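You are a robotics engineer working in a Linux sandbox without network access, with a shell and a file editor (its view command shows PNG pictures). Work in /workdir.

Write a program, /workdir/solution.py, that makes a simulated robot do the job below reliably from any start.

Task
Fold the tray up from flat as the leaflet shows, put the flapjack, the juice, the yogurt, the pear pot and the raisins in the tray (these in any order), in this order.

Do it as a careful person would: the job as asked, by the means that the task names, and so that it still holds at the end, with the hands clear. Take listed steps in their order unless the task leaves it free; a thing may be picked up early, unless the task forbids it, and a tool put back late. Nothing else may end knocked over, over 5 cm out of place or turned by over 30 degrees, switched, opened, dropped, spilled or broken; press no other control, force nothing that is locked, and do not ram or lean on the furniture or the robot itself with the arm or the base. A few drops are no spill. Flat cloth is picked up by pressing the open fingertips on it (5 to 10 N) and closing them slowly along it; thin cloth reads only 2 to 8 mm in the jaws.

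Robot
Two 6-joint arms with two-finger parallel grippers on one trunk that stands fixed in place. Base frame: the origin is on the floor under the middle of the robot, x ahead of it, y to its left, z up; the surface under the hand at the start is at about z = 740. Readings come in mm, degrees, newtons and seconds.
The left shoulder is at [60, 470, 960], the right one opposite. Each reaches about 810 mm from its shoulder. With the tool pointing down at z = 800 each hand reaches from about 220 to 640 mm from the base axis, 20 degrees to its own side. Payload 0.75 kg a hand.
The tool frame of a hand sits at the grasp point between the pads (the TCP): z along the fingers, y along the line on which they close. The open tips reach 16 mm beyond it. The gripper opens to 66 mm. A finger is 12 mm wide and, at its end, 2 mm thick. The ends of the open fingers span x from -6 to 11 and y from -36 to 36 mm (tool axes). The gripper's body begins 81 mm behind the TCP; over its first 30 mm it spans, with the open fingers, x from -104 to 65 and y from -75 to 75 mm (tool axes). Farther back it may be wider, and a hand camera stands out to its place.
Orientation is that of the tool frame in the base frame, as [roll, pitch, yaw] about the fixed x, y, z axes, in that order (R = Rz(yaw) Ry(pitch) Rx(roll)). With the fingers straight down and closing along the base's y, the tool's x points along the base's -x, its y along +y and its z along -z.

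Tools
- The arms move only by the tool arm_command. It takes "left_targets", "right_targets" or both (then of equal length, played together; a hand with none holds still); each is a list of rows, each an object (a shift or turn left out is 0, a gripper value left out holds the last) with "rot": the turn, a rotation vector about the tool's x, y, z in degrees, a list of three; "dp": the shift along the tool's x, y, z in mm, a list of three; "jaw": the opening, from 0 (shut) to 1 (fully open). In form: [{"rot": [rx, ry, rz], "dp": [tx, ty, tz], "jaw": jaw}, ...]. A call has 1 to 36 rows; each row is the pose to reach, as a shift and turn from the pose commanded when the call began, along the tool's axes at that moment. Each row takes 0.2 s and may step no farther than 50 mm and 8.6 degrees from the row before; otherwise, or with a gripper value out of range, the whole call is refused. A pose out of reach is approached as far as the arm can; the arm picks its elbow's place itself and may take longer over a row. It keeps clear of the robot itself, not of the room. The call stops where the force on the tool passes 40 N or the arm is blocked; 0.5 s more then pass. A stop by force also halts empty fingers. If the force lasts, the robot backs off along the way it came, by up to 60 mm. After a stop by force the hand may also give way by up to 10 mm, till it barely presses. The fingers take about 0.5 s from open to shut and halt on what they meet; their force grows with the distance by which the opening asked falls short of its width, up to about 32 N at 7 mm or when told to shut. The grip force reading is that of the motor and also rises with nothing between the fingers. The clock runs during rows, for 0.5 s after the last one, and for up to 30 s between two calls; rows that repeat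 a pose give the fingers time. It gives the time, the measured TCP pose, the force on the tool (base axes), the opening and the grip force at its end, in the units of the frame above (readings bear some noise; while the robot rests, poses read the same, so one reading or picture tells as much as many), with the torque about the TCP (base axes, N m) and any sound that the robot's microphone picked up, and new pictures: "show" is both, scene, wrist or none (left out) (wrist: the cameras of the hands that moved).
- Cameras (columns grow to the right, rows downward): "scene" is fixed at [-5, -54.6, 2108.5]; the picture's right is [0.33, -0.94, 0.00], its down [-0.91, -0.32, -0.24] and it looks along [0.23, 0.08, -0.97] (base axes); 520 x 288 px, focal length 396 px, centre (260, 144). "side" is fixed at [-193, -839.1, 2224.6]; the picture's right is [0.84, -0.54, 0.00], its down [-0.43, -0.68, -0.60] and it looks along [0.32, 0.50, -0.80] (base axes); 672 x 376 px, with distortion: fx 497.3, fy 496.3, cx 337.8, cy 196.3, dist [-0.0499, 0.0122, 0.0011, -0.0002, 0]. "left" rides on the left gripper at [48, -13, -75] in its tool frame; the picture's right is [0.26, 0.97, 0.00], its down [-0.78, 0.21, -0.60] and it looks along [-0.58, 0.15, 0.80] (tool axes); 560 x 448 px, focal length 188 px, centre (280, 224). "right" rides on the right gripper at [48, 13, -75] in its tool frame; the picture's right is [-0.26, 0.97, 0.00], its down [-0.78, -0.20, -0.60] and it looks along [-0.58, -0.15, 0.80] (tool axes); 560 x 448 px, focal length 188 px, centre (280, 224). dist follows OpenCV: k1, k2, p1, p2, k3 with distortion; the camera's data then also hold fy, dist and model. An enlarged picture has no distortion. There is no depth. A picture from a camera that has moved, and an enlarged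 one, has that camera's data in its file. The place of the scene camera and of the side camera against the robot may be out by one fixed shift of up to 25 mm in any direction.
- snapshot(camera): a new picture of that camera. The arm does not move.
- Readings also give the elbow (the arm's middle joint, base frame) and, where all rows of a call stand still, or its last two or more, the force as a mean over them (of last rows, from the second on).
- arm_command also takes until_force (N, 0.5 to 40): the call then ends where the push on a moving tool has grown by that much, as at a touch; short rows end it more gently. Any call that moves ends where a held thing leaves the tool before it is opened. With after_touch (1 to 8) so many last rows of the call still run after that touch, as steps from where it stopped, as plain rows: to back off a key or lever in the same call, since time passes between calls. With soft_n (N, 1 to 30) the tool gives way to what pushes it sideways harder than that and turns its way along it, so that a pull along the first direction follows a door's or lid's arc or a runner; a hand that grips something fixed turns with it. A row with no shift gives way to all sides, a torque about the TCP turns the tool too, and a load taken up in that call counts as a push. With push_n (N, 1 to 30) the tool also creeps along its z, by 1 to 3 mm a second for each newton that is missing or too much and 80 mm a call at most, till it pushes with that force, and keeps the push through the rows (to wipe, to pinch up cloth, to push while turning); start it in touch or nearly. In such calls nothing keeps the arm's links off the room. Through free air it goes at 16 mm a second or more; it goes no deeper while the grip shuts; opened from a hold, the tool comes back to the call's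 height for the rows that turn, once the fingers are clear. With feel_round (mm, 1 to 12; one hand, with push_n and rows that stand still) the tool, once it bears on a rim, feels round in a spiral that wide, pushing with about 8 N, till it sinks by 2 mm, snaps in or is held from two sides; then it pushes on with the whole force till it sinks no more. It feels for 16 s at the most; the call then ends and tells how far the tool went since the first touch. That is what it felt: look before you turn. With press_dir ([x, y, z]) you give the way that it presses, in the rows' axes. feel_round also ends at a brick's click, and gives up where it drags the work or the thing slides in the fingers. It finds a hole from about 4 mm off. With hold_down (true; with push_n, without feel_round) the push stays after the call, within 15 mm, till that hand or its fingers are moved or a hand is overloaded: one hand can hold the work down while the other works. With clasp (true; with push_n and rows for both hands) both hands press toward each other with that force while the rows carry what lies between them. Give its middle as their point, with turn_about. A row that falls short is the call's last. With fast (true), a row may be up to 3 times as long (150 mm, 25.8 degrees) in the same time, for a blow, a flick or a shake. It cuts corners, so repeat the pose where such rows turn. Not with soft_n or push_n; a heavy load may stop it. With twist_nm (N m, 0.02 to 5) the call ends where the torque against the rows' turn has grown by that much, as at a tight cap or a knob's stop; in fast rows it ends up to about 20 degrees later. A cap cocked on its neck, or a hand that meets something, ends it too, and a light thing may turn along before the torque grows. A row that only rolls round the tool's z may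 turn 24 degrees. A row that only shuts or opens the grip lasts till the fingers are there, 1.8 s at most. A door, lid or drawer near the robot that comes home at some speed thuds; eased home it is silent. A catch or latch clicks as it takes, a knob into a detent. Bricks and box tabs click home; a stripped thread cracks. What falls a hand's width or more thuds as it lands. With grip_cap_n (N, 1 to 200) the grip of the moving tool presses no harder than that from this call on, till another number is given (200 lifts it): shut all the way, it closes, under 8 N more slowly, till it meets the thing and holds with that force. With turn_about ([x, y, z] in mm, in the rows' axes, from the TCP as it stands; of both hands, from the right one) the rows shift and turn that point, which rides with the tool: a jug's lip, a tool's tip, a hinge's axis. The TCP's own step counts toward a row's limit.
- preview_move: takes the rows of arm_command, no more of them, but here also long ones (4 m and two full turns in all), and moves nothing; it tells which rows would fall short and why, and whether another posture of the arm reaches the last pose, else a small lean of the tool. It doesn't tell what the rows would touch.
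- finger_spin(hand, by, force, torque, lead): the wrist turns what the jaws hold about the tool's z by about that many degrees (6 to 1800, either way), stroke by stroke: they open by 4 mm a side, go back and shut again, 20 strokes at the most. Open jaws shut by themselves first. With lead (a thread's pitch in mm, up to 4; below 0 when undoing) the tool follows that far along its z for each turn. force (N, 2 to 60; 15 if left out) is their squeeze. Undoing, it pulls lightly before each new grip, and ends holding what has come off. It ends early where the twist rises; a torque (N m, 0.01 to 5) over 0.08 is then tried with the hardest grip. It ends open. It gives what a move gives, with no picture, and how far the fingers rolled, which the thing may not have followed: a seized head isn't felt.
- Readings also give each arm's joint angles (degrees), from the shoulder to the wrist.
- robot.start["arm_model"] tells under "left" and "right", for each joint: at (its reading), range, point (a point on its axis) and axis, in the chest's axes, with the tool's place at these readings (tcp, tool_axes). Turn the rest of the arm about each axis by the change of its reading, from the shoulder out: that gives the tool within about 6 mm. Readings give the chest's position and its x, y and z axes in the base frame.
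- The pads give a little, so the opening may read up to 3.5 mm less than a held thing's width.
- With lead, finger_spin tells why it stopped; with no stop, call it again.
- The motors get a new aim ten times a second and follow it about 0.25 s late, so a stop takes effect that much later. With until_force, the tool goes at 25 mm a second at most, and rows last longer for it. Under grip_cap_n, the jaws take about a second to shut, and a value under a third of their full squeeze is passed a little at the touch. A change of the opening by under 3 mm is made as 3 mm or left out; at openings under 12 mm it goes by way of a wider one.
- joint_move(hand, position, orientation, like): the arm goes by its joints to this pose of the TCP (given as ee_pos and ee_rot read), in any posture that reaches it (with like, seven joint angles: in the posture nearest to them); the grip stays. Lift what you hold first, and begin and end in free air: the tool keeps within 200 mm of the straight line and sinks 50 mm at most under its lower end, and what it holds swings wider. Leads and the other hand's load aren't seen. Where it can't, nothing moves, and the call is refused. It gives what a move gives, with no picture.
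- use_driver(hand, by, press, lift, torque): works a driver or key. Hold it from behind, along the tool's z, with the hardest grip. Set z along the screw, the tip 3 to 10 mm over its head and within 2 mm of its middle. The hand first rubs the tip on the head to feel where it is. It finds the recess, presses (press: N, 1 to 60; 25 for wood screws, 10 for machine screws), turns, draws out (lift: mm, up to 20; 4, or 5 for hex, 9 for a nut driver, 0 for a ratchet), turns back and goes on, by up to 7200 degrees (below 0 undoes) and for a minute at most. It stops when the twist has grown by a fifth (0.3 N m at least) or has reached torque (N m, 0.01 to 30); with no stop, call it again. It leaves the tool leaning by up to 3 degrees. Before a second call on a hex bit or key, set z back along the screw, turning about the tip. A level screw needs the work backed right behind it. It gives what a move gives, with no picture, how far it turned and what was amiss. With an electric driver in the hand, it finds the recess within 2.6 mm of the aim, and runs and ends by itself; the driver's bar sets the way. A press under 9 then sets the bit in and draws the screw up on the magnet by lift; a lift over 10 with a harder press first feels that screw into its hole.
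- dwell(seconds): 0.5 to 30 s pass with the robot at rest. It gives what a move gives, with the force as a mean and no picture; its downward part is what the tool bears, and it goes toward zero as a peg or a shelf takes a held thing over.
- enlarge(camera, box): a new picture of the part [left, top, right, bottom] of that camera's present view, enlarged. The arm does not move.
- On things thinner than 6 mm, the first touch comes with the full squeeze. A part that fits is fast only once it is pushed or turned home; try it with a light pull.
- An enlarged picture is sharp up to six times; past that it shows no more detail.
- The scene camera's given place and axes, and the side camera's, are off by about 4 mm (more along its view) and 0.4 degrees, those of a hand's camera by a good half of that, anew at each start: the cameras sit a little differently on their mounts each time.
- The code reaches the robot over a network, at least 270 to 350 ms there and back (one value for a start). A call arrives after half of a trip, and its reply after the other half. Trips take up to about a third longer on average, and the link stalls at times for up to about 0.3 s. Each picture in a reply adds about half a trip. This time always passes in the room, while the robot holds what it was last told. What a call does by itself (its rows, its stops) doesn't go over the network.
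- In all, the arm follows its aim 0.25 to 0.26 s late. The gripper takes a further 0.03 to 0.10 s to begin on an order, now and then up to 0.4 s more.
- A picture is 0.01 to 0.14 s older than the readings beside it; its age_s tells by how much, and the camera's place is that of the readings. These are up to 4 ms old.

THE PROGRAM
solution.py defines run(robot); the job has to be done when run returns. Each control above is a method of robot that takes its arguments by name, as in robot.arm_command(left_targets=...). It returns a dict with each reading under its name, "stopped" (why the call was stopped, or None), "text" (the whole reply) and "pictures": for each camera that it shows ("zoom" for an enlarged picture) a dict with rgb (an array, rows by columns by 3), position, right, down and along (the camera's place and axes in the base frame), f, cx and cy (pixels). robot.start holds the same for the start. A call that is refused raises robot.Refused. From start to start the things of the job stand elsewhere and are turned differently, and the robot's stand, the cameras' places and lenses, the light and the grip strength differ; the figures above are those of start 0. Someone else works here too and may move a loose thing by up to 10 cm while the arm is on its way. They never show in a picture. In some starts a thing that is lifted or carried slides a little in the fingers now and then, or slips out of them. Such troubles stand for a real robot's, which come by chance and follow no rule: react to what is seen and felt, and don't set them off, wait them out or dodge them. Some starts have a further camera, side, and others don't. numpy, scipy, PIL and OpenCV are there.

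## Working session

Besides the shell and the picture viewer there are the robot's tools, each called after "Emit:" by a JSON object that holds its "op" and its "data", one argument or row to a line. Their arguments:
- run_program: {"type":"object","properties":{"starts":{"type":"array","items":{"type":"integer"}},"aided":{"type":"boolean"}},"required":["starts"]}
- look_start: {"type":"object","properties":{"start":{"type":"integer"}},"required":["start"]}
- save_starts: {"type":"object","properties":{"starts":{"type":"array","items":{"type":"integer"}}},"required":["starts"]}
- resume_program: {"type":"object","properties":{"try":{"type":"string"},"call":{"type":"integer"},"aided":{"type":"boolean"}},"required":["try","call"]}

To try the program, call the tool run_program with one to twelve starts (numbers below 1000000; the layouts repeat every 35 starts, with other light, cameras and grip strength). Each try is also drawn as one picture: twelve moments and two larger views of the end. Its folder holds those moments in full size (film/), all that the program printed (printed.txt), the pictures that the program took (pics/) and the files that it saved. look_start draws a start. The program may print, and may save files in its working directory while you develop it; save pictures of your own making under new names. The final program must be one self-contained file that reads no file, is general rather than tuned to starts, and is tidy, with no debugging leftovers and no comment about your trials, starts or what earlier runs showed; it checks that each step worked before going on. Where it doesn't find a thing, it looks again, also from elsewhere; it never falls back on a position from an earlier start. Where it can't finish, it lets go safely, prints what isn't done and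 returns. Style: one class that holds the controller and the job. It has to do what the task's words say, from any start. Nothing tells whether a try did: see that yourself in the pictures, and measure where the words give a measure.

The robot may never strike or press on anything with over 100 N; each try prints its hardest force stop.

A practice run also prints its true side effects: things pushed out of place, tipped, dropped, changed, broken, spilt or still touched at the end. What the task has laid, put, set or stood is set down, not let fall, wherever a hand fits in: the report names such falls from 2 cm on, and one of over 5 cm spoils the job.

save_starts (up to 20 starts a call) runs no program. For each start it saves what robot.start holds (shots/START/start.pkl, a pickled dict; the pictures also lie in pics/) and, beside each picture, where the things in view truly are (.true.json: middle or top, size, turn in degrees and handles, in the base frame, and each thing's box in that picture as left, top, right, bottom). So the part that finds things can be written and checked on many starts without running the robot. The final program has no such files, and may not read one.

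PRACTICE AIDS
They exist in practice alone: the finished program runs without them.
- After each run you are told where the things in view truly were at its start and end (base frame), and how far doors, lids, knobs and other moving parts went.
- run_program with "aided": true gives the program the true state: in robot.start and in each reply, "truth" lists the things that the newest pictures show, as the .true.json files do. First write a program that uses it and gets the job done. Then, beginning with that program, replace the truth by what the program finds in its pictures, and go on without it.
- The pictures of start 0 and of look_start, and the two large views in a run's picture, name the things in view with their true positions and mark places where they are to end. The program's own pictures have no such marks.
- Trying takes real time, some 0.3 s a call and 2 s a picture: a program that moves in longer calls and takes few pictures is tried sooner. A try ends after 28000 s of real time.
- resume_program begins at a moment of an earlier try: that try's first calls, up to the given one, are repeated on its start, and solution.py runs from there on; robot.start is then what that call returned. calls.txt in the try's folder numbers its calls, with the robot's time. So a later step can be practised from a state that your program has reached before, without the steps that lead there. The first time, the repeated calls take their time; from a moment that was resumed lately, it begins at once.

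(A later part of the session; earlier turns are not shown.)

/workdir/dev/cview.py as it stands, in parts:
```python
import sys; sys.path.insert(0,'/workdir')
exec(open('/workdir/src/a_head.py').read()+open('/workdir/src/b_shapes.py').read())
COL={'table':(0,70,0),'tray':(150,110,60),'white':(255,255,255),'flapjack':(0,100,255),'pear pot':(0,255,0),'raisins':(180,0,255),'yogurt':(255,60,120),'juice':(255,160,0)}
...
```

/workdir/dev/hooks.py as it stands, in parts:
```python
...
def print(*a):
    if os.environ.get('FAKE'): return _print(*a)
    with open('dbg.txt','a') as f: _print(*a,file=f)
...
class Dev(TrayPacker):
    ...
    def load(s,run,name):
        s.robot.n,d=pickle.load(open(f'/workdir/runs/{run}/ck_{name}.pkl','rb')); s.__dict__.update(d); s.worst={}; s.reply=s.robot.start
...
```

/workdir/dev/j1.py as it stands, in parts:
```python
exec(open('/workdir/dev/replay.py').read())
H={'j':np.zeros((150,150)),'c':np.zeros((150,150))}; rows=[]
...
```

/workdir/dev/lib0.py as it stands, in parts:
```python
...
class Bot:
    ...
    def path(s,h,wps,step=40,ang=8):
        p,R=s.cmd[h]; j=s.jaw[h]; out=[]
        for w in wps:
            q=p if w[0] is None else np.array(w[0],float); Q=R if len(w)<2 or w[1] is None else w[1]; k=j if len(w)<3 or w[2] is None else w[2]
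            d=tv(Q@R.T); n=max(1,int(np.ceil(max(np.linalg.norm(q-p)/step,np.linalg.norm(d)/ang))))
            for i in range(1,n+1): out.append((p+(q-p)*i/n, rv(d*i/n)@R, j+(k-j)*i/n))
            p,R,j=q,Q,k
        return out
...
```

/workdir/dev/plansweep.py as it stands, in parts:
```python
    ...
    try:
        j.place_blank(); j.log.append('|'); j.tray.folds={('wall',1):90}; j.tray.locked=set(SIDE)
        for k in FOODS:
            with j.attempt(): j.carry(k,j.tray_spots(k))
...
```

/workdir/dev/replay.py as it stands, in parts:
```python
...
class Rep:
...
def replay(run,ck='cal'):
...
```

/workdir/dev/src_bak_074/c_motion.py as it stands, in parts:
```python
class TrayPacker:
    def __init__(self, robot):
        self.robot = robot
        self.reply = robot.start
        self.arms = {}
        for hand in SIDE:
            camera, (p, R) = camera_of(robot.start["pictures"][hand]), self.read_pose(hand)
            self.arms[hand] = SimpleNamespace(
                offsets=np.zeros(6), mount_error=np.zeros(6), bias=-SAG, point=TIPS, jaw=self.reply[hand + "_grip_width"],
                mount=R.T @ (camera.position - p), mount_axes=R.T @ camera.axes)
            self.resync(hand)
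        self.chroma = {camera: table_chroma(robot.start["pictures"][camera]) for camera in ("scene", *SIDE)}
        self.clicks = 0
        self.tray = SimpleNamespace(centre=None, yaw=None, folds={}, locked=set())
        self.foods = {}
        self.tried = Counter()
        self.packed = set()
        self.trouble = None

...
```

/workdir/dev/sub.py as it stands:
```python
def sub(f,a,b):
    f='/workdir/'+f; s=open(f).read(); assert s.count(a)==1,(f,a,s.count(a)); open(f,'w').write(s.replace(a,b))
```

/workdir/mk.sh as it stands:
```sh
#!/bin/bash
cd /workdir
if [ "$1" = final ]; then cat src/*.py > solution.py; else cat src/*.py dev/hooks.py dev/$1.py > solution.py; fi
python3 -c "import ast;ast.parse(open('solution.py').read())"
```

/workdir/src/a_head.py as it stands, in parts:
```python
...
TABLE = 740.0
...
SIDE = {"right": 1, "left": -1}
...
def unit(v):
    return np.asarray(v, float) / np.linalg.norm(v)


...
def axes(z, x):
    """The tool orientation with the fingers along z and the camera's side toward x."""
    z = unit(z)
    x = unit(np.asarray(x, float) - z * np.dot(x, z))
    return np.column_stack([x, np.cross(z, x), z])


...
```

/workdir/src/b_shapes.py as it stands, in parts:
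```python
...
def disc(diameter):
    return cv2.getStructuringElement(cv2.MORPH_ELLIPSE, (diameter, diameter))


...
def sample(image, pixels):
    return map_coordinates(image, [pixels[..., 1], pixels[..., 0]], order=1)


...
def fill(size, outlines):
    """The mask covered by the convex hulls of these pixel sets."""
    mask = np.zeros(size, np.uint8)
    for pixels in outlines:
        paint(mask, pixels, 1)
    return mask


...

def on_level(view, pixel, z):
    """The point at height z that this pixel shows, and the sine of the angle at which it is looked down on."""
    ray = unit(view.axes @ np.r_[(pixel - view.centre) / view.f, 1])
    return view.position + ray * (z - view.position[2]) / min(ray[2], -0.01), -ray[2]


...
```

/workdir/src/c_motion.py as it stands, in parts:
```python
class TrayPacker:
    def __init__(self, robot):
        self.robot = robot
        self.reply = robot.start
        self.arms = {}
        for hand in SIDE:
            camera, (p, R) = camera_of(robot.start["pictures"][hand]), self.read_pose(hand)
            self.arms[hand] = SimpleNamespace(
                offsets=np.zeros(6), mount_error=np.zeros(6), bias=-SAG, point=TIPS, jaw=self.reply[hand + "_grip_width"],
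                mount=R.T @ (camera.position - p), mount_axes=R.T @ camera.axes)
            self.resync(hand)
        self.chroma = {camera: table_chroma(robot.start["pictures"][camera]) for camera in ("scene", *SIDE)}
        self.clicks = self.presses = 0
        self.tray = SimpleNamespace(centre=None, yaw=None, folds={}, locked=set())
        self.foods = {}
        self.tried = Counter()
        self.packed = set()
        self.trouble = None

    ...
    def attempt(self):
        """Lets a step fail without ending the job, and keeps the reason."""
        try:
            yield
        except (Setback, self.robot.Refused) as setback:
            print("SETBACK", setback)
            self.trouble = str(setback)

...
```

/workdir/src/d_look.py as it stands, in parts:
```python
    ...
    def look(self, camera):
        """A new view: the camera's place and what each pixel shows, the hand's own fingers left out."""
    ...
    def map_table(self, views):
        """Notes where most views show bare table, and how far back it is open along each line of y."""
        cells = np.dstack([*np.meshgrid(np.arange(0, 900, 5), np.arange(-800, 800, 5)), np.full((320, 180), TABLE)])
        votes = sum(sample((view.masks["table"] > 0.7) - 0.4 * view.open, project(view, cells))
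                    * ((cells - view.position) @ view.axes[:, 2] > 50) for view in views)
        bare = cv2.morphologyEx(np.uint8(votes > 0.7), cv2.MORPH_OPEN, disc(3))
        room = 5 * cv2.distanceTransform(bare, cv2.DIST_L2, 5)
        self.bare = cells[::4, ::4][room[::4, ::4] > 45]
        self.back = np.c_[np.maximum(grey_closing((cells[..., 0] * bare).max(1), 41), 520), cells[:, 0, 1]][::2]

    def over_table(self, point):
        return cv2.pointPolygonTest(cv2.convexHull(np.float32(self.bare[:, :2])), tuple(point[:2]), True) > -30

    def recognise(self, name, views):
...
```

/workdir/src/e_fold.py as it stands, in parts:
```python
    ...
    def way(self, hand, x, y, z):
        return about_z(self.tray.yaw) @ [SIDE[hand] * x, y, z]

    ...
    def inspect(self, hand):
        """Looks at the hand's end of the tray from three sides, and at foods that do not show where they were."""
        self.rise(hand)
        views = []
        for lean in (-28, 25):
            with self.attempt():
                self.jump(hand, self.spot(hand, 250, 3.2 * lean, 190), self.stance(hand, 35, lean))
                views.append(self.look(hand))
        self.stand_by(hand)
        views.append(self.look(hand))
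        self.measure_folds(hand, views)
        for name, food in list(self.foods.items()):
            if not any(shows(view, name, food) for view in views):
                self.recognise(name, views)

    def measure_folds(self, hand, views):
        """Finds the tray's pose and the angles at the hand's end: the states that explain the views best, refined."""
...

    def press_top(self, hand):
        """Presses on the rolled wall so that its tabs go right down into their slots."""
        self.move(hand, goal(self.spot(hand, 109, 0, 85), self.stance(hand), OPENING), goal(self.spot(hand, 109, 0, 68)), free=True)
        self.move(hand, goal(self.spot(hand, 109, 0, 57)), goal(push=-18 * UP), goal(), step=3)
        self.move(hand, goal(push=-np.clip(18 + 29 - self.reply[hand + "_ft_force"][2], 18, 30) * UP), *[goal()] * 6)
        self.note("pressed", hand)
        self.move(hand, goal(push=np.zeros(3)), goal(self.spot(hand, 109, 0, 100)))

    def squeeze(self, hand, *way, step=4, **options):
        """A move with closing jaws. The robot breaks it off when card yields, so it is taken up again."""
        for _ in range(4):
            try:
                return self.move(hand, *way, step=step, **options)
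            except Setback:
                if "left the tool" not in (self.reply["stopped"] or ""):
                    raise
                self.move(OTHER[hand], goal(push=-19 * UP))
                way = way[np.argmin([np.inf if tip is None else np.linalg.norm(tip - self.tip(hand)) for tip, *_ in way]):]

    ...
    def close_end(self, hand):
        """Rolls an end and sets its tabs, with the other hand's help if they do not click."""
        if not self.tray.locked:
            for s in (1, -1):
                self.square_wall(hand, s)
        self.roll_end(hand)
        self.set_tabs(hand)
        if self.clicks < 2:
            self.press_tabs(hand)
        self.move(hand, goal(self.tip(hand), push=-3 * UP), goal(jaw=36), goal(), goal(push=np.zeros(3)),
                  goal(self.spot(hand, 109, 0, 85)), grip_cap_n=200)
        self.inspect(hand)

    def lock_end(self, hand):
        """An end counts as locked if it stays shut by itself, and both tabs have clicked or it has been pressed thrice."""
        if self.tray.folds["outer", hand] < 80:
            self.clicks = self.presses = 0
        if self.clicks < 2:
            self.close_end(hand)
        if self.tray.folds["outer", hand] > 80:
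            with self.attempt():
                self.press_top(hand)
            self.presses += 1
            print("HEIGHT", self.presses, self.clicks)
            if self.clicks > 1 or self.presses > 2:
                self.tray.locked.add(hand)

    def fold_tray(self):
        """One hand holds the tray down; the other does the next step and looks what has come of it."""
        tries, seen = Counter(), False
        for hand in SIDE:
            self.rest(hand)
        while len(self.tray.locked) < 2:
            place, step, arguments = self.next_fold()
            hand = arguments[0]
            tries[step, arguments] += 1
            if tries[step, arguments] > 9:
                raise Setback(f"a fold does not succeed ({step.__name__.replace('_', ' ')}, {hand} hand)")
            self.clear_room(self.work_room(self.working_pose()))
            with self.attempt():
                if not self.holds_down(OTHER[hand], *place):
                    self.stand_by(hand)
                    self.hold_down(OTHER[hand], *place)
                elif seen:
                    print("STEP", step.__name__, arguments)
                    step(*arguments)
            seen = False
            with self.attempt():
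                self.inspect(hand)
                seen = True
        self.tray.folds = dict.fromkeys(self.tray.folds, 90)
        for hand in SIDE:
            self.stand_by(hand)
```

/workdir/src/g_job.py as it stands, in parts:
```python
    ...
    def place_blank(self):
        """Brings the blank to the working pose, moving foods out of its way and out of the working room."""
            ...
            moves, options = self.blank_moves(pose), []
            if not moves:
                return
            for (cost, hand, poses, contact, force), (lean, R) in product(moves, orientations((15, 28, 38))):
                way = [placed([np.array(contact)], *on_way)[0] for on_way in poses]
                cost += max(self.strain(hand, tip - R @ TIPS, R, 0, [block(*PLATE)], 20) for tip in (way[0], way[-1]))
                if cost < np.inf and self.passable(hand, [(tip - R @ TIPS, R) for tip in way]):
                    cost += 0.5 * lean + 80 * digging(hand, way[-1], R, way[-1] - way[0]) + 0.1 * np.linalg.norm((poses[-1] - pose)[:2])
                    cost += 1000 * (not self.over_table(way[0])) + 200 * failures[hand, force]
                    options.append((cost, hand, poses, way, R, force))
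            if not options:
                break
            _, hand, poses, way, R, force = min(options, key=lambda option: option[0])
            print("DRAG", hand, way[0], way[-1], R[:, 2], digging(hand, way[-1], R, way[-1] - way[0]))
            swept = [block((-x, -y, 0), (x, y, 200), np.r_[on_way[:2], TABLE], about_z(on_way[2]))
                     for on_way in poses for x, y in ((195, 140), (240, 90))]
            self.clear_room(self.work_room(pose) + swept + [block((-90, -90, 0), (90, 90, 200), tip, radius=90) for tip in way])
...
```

View /workdir/v/a.png

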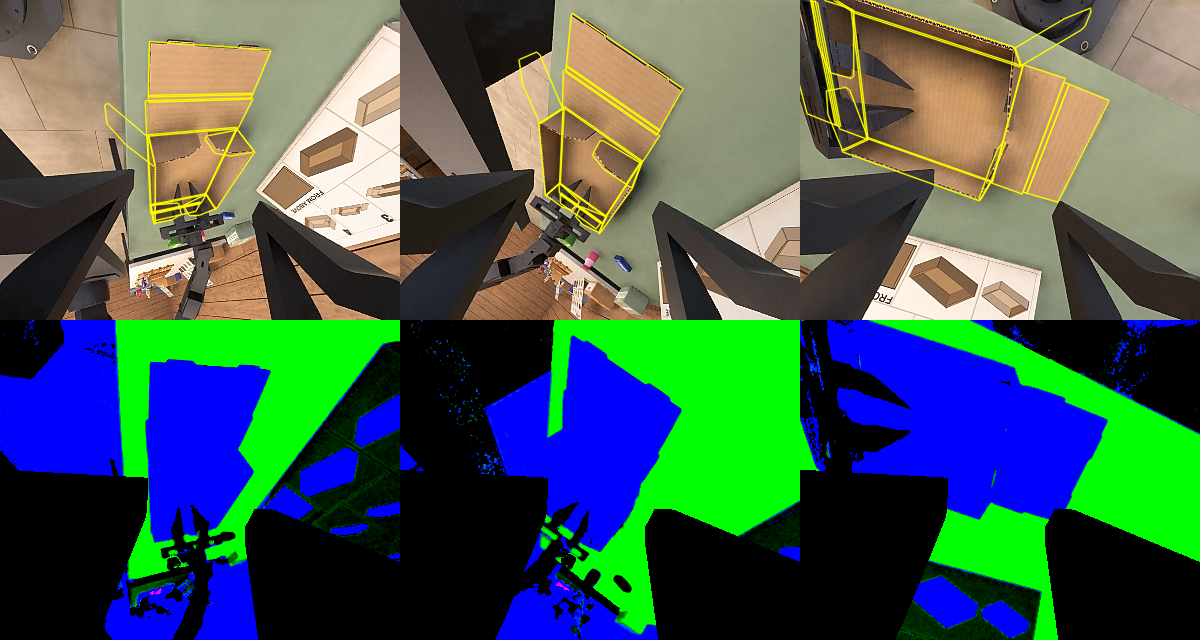

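```bash
cd /workdir && cp -r src dev/src_bak_079 && python3 - <<'EOF'
import sys; sys.path.insert(0,'/workdir/dev')
from sub import sub
sub('src/d_look.py','''        """Notes where most views show bare table, and how far back it is open along each line of y."""''','''        """Notes where most views show bare table, how far back it is open along each line of y, and where it ends."""''')
sub('src/d_look.py','''        self.back = np.c_[np.maximum(grey_closing((cells[..., 0] * bare).max(1), 41), 520), cells[:, 0, 1]][::2]

    def over_table(self, point):
        return cv2.pointPolygonTest(cv2.convexHull(np.float32(self.bare[:, :2])), tuple(point[:2]), True) > -30
''','''        back = np.maximum(grey_closing((cells[..., 0] * bare).max(1), 41), 520)
        self.back = np.c_[back, cells[:, 0, 1]][::2]
        top = cv2.dilate(fill(bare.shape, [np.argwhere(room.T > 45)]), disc(19)) * (cells[..., 0] < back[:, None])
        self.inland = 5 * cv2.distanceTransform(top, cv2.DIST_L2, 5)

    def over_table(self, points, margin=0):
        return sample(self.inland, (points[..., :2] + [0, 800]) / 5) > margin

    def against_table(self, view):
        """The view with card's colour counted only in front of the table; the floor and the leaflet have it too."""
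        pixels = np.dstack(np.indices(view.open.shape)[::-1])
        table, card = self.over_table(on_level(view, pixels, TABLE)[0]), view.masks["tray"]
        masks = {"tray": card * table, "table": np.where(table, view.masks["table"], np.maximum(view.masks["table"], (view.open - card) / 2))}
        kept = table.flat[view.card]
        return SimpleNamespace(**{**vars(view), "masks": masks, "card": view.card[kept], "shades": view.shades[kept]})
''')
sub('src/b_shapes.py','''def on_level(view, pixel, z):
    """The point at height z that this pixel shows, and the sine of the angle at which it is looked down on."""
    ray = unit(view.axes @ np.r_[(pixel - view.centre) / view.f, 1])
    return view.position + ray * (z - view.position[2]) / min(ray[2], -0.01), -ray[2]
''','''def on_level(view, pixels, z):
    """The points at height z that these pixels show, and the sine of the angle at which each is looked down on."""
    rays = (pixels - view.centre) / view.f @ view.axes.T[:2] + view.axes[:, 2]
    return view.position + rays * (z - view.position[2]) / np.minimum(rays[..., 2:], -0.01), -rays[..., 2] / np.linalg.norm(rays, axis=-1)
''')
sub('src/g_job.py','(not self.over_table(way[0]))','(not self.over_table(np.array(way), 15).all())')
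sub('src/e_fold.py','self.measure_folds(hand, views)\n','self.measure_folds(hand, [self.against_table(view) for view in views])\n')
s=open('/workdir/src/e_fold.py').read()
a=s.index('    def lock_end'); b=s.index('    def fold_tray')
s=s[:a]+'''    def lock_end(self, hand):
        """Closes an end and, if it stays shut by itself, presses it home; over each tab, too, if they have not clicked."""
        if self.tray.folds["outer", hand] < 80:
            self.clicks = 0
            self.close_end(hand)
        if self.tray.folds["outer", hand] > 80:
            for y in [0] if self.clicks > 1 else [-38, 38, 0]:
                self.press_top(hand, y)
            print("HEIGHT", self.clicks)
            self.tray.locked.add(hand)

'''+s[b:]
a=s.index('    def press_top'); b=s.index('    def squeeze')
s=s[:a]+s[a:b].replace('press_top(self, hand)','press_top(self, hand, y)').replace('109, 0,','109, y,')+s[b:]
open('/workdir/src/e_fold.py','w').write(s)
sub('src/c_motion.py','self.clicks = self.presses = 0','self.clicks = 0')
EOF
cat > dev/i3.py <<'EOF'
exec(open('/workdir/dev/replay.py').read())
import re,os
cv2.setNumThreads(1)
for run in sys.argv[1:]:
    st,log=pickle.load(open(f'/workdir/runs/{run}/log.pkl','rb')); N,d=pickle.load(open(f'/workdir/runs/{run}/ck_survey.pkl','rb'))
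    j=TrayPacker.__new__(TrayPacker); j.robot=r=Rep(); j.__dict__.update(d)
    def view(l): r.cur=l[3]; j.arms[l[2]['camera']].jaw=66; return j.look(l[2]['camera'])
    j.map_table([view(l) for l in log if l[0]<=N and l[2]['camera'] in SIDE])
    j.tray=pickle.load(open(f'/workdir/runs/{run}/ck_slid.pkl','rb'))[1]['tray']; t0=time.time(); k=0
    print(run,'edge',5*np.argmax(j.inland[151]>0),flush=True)
    for ln in open(f'/workdir/runs/{run}/dbg.txt'):
        if not ln.startswith('INSPECT'): continue
        hand,n=ln.split()[1],int(ln.split()[2]); B=re.findall(r'\[([^\]]*)\]',ln); old=np.array((B[0]+' '+B[1]).split(),float)
        V=[view(l) for l in log if l[0]<=n and l[0]>n-6][-3:]; k+=1
        def note(h,C,y,q):
            if np.abs(y-old)[3:].max()>12 or np.abs(y-old)[:3].max()>1.5: print('  ',run,hand,n,'new',np.int32(np.round(y)),round(q,2),'old',np.int32(old),'true',B[-1],flush=True)
        j.note_folds=note; j.measure_folds(hand,[j.against_table(v) for v in V])
    print(run,k,round((time.time()-t0)/k,1),flush=True); del log
EOF
export OMP_NUM_THREADS=1; (python3 dev/i3.py 079_start43 079_start41 079_start30 074_start36 > /tmp/i3a.txt 2>&1 & python3 dev/i3.py 079_start46 079_start35 079_start39 055_start13 > /tmp/i3b.txt 2>&1; wait); cat /tmp/i3a.txt /tmp/i3b.txt
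```

```text
079_start43 edge 280
   079_start43 left 324 new [399 -35 -89  78  83  86  84   1  -1  -1] 0.74 old [399 -35 -89  78  83  86 -40   1  -1  -1] true 78 78 86 79 ? ? ?
   079_start43 left 336 new [399 -35 -89  77  83  85  84   1  -2  -2] 0.75 old [399 -35 -89  77  83  85 -45   1  -2  -1] true 78 78 85 82 ? ? ?
   079_start43 left 348 new [399 -36 -89  77  83  85  84   1  -1  -2] 0.73 old [399 -35 -89  77  83  85 -45   1  -1  -1] true 78 78 85 82 ? ? ?
   079_start43 left 360 new [399 -36 -89  77  83  85  85   1  -1  -1] 0.73 old [399 -35 -89  77  83  85 -46   1  -1  -1] true 78 78 85 82 ? ? ?
   079_start43 left 372 new [399 -36 -89  77  83  85  84   2  -2  -1] 0.77 old [399 -35 -89  76  83  85 -45   1  -2  -1] true 77 78 85 83 ? ? ?
   079_start43 left 384 new [399 -35 -89  76  83  84  84   2  -2  -2] 0.73 old [399 -35 -89  76  83  84 -45   2  -2  -1] true 77 78 85 83 ? ? ?
   079_start43 left 396 new [399 -36 -89  76  83  84  84   2  -2  -2] 0.77 old [398 -35 -89  76  83  84 -44   2  -2  -1] true 77 78 84 83 ? ? ?
   079_start43 left 408 new [399 -36 -89  76  83  84  84   1  -2  -1] 0.73 old [398 -35 -89  76  83  84 -44   1  -2  -1] true 77 78 84 83 ? ? ?
   079_start43 left 420 new [399 -36 -90  76  83  84  84   1  -1  -1] 0.74 old [398 -35 -89  76  83  84 -45   1  -1  -1] true 77 78 84 84 ? ? ?
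079_start43 21 3.6
079_start41 edge 260
   079_start41 left 339 new [392 -45 -90  80  73  84  84  47  43  -1] 0.81 old [391 -45 -90  80  84  84  84  46  44  36] true 80 79 84 83 ? ? 17
079_start41 22 3.4
079_start30 edge 205
   079_start30 right 478 new [380 -40 -94  89  83  88  80  51  35  71] 0.65 old [380 -40 -94  89  83  87  80  51  38  35] true 88 86 88 86 ? ? 4
079_start30 22 3.5
074_start36 edge 240
   074_start36 left 378 new [391 -38 -90  81  84  81  84  47  42  20] 0.66 old [392 -38 -90  83  84  80  84  47  41  35] true 80 79 81 81 ? ? 6
074_start36 24 3.5
079_start46 edge 175
079_start46 22 3.5
079_start35 edge 190
079_start35 26 3.4
079_start39 edge 225
079_start39 22 3.5
055_start13 edge 270
Traceback (most recent call last):
  File "/workdir/dev/i3.py", line 13, in <module>
    hand,n=ln.split()[1],int(ln.split()[2]); B=re.findall(r'\[([^\]]*)\]',ln); old=np.array((B[0]+' '+B[1]).split(),float)
                                                                                   ~~~~~~~~^^^^^^^^^^^^^^^^^^^^^^^^^^^^^^^
ValueError: could not convert string to float: '392.0,'
```

```bash
cd /workdir && python3 - <<'EOF'
import sys; sys.path.insert(0,'/workdir/dev')
from sub import sub
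sub('src/e_fold.py','''                self.press_top(hand, y)
''','''                with self.attempt():
                    self.press_top(hand, y)
''')
sub('src/e_fold.py','''                self.inspect(hand)
                seen = True
''','''                self.inspect(hand)
                seen = True
                if self.tray.folds["outer", hand] < 80:
                    self.tray.locked.discard(hand)
''')
sub('dev/plansweep.py','    try:\n        j.place_blank()','    j.inland=np.tile(np.maximum(np.arange(180)*5.-190,0),(320,1))\n    try:\n        j.place_blank()')
EOF
python3 dev/plansweep.py 6 | grep -E "FAIL|cannot|^3[04] "; ./mk.sh all
```

```text
30 ju:l0/11 yo:r0/6 ra:l0/18 fl:r0/7 pe:r0/11 S T S | fl:r0/28 pe:r20/20 ra:l-10/11 yo:r0/3 ju:l0/5 1
34 ju:l0/8 yo:r0/9 ra:l0/14 pe:r0/19 fl:r0/8 T S | fl:r0/23 pe:r-10/17 ra:l10/9 yo:r0/10 ju:l0/5 0
```

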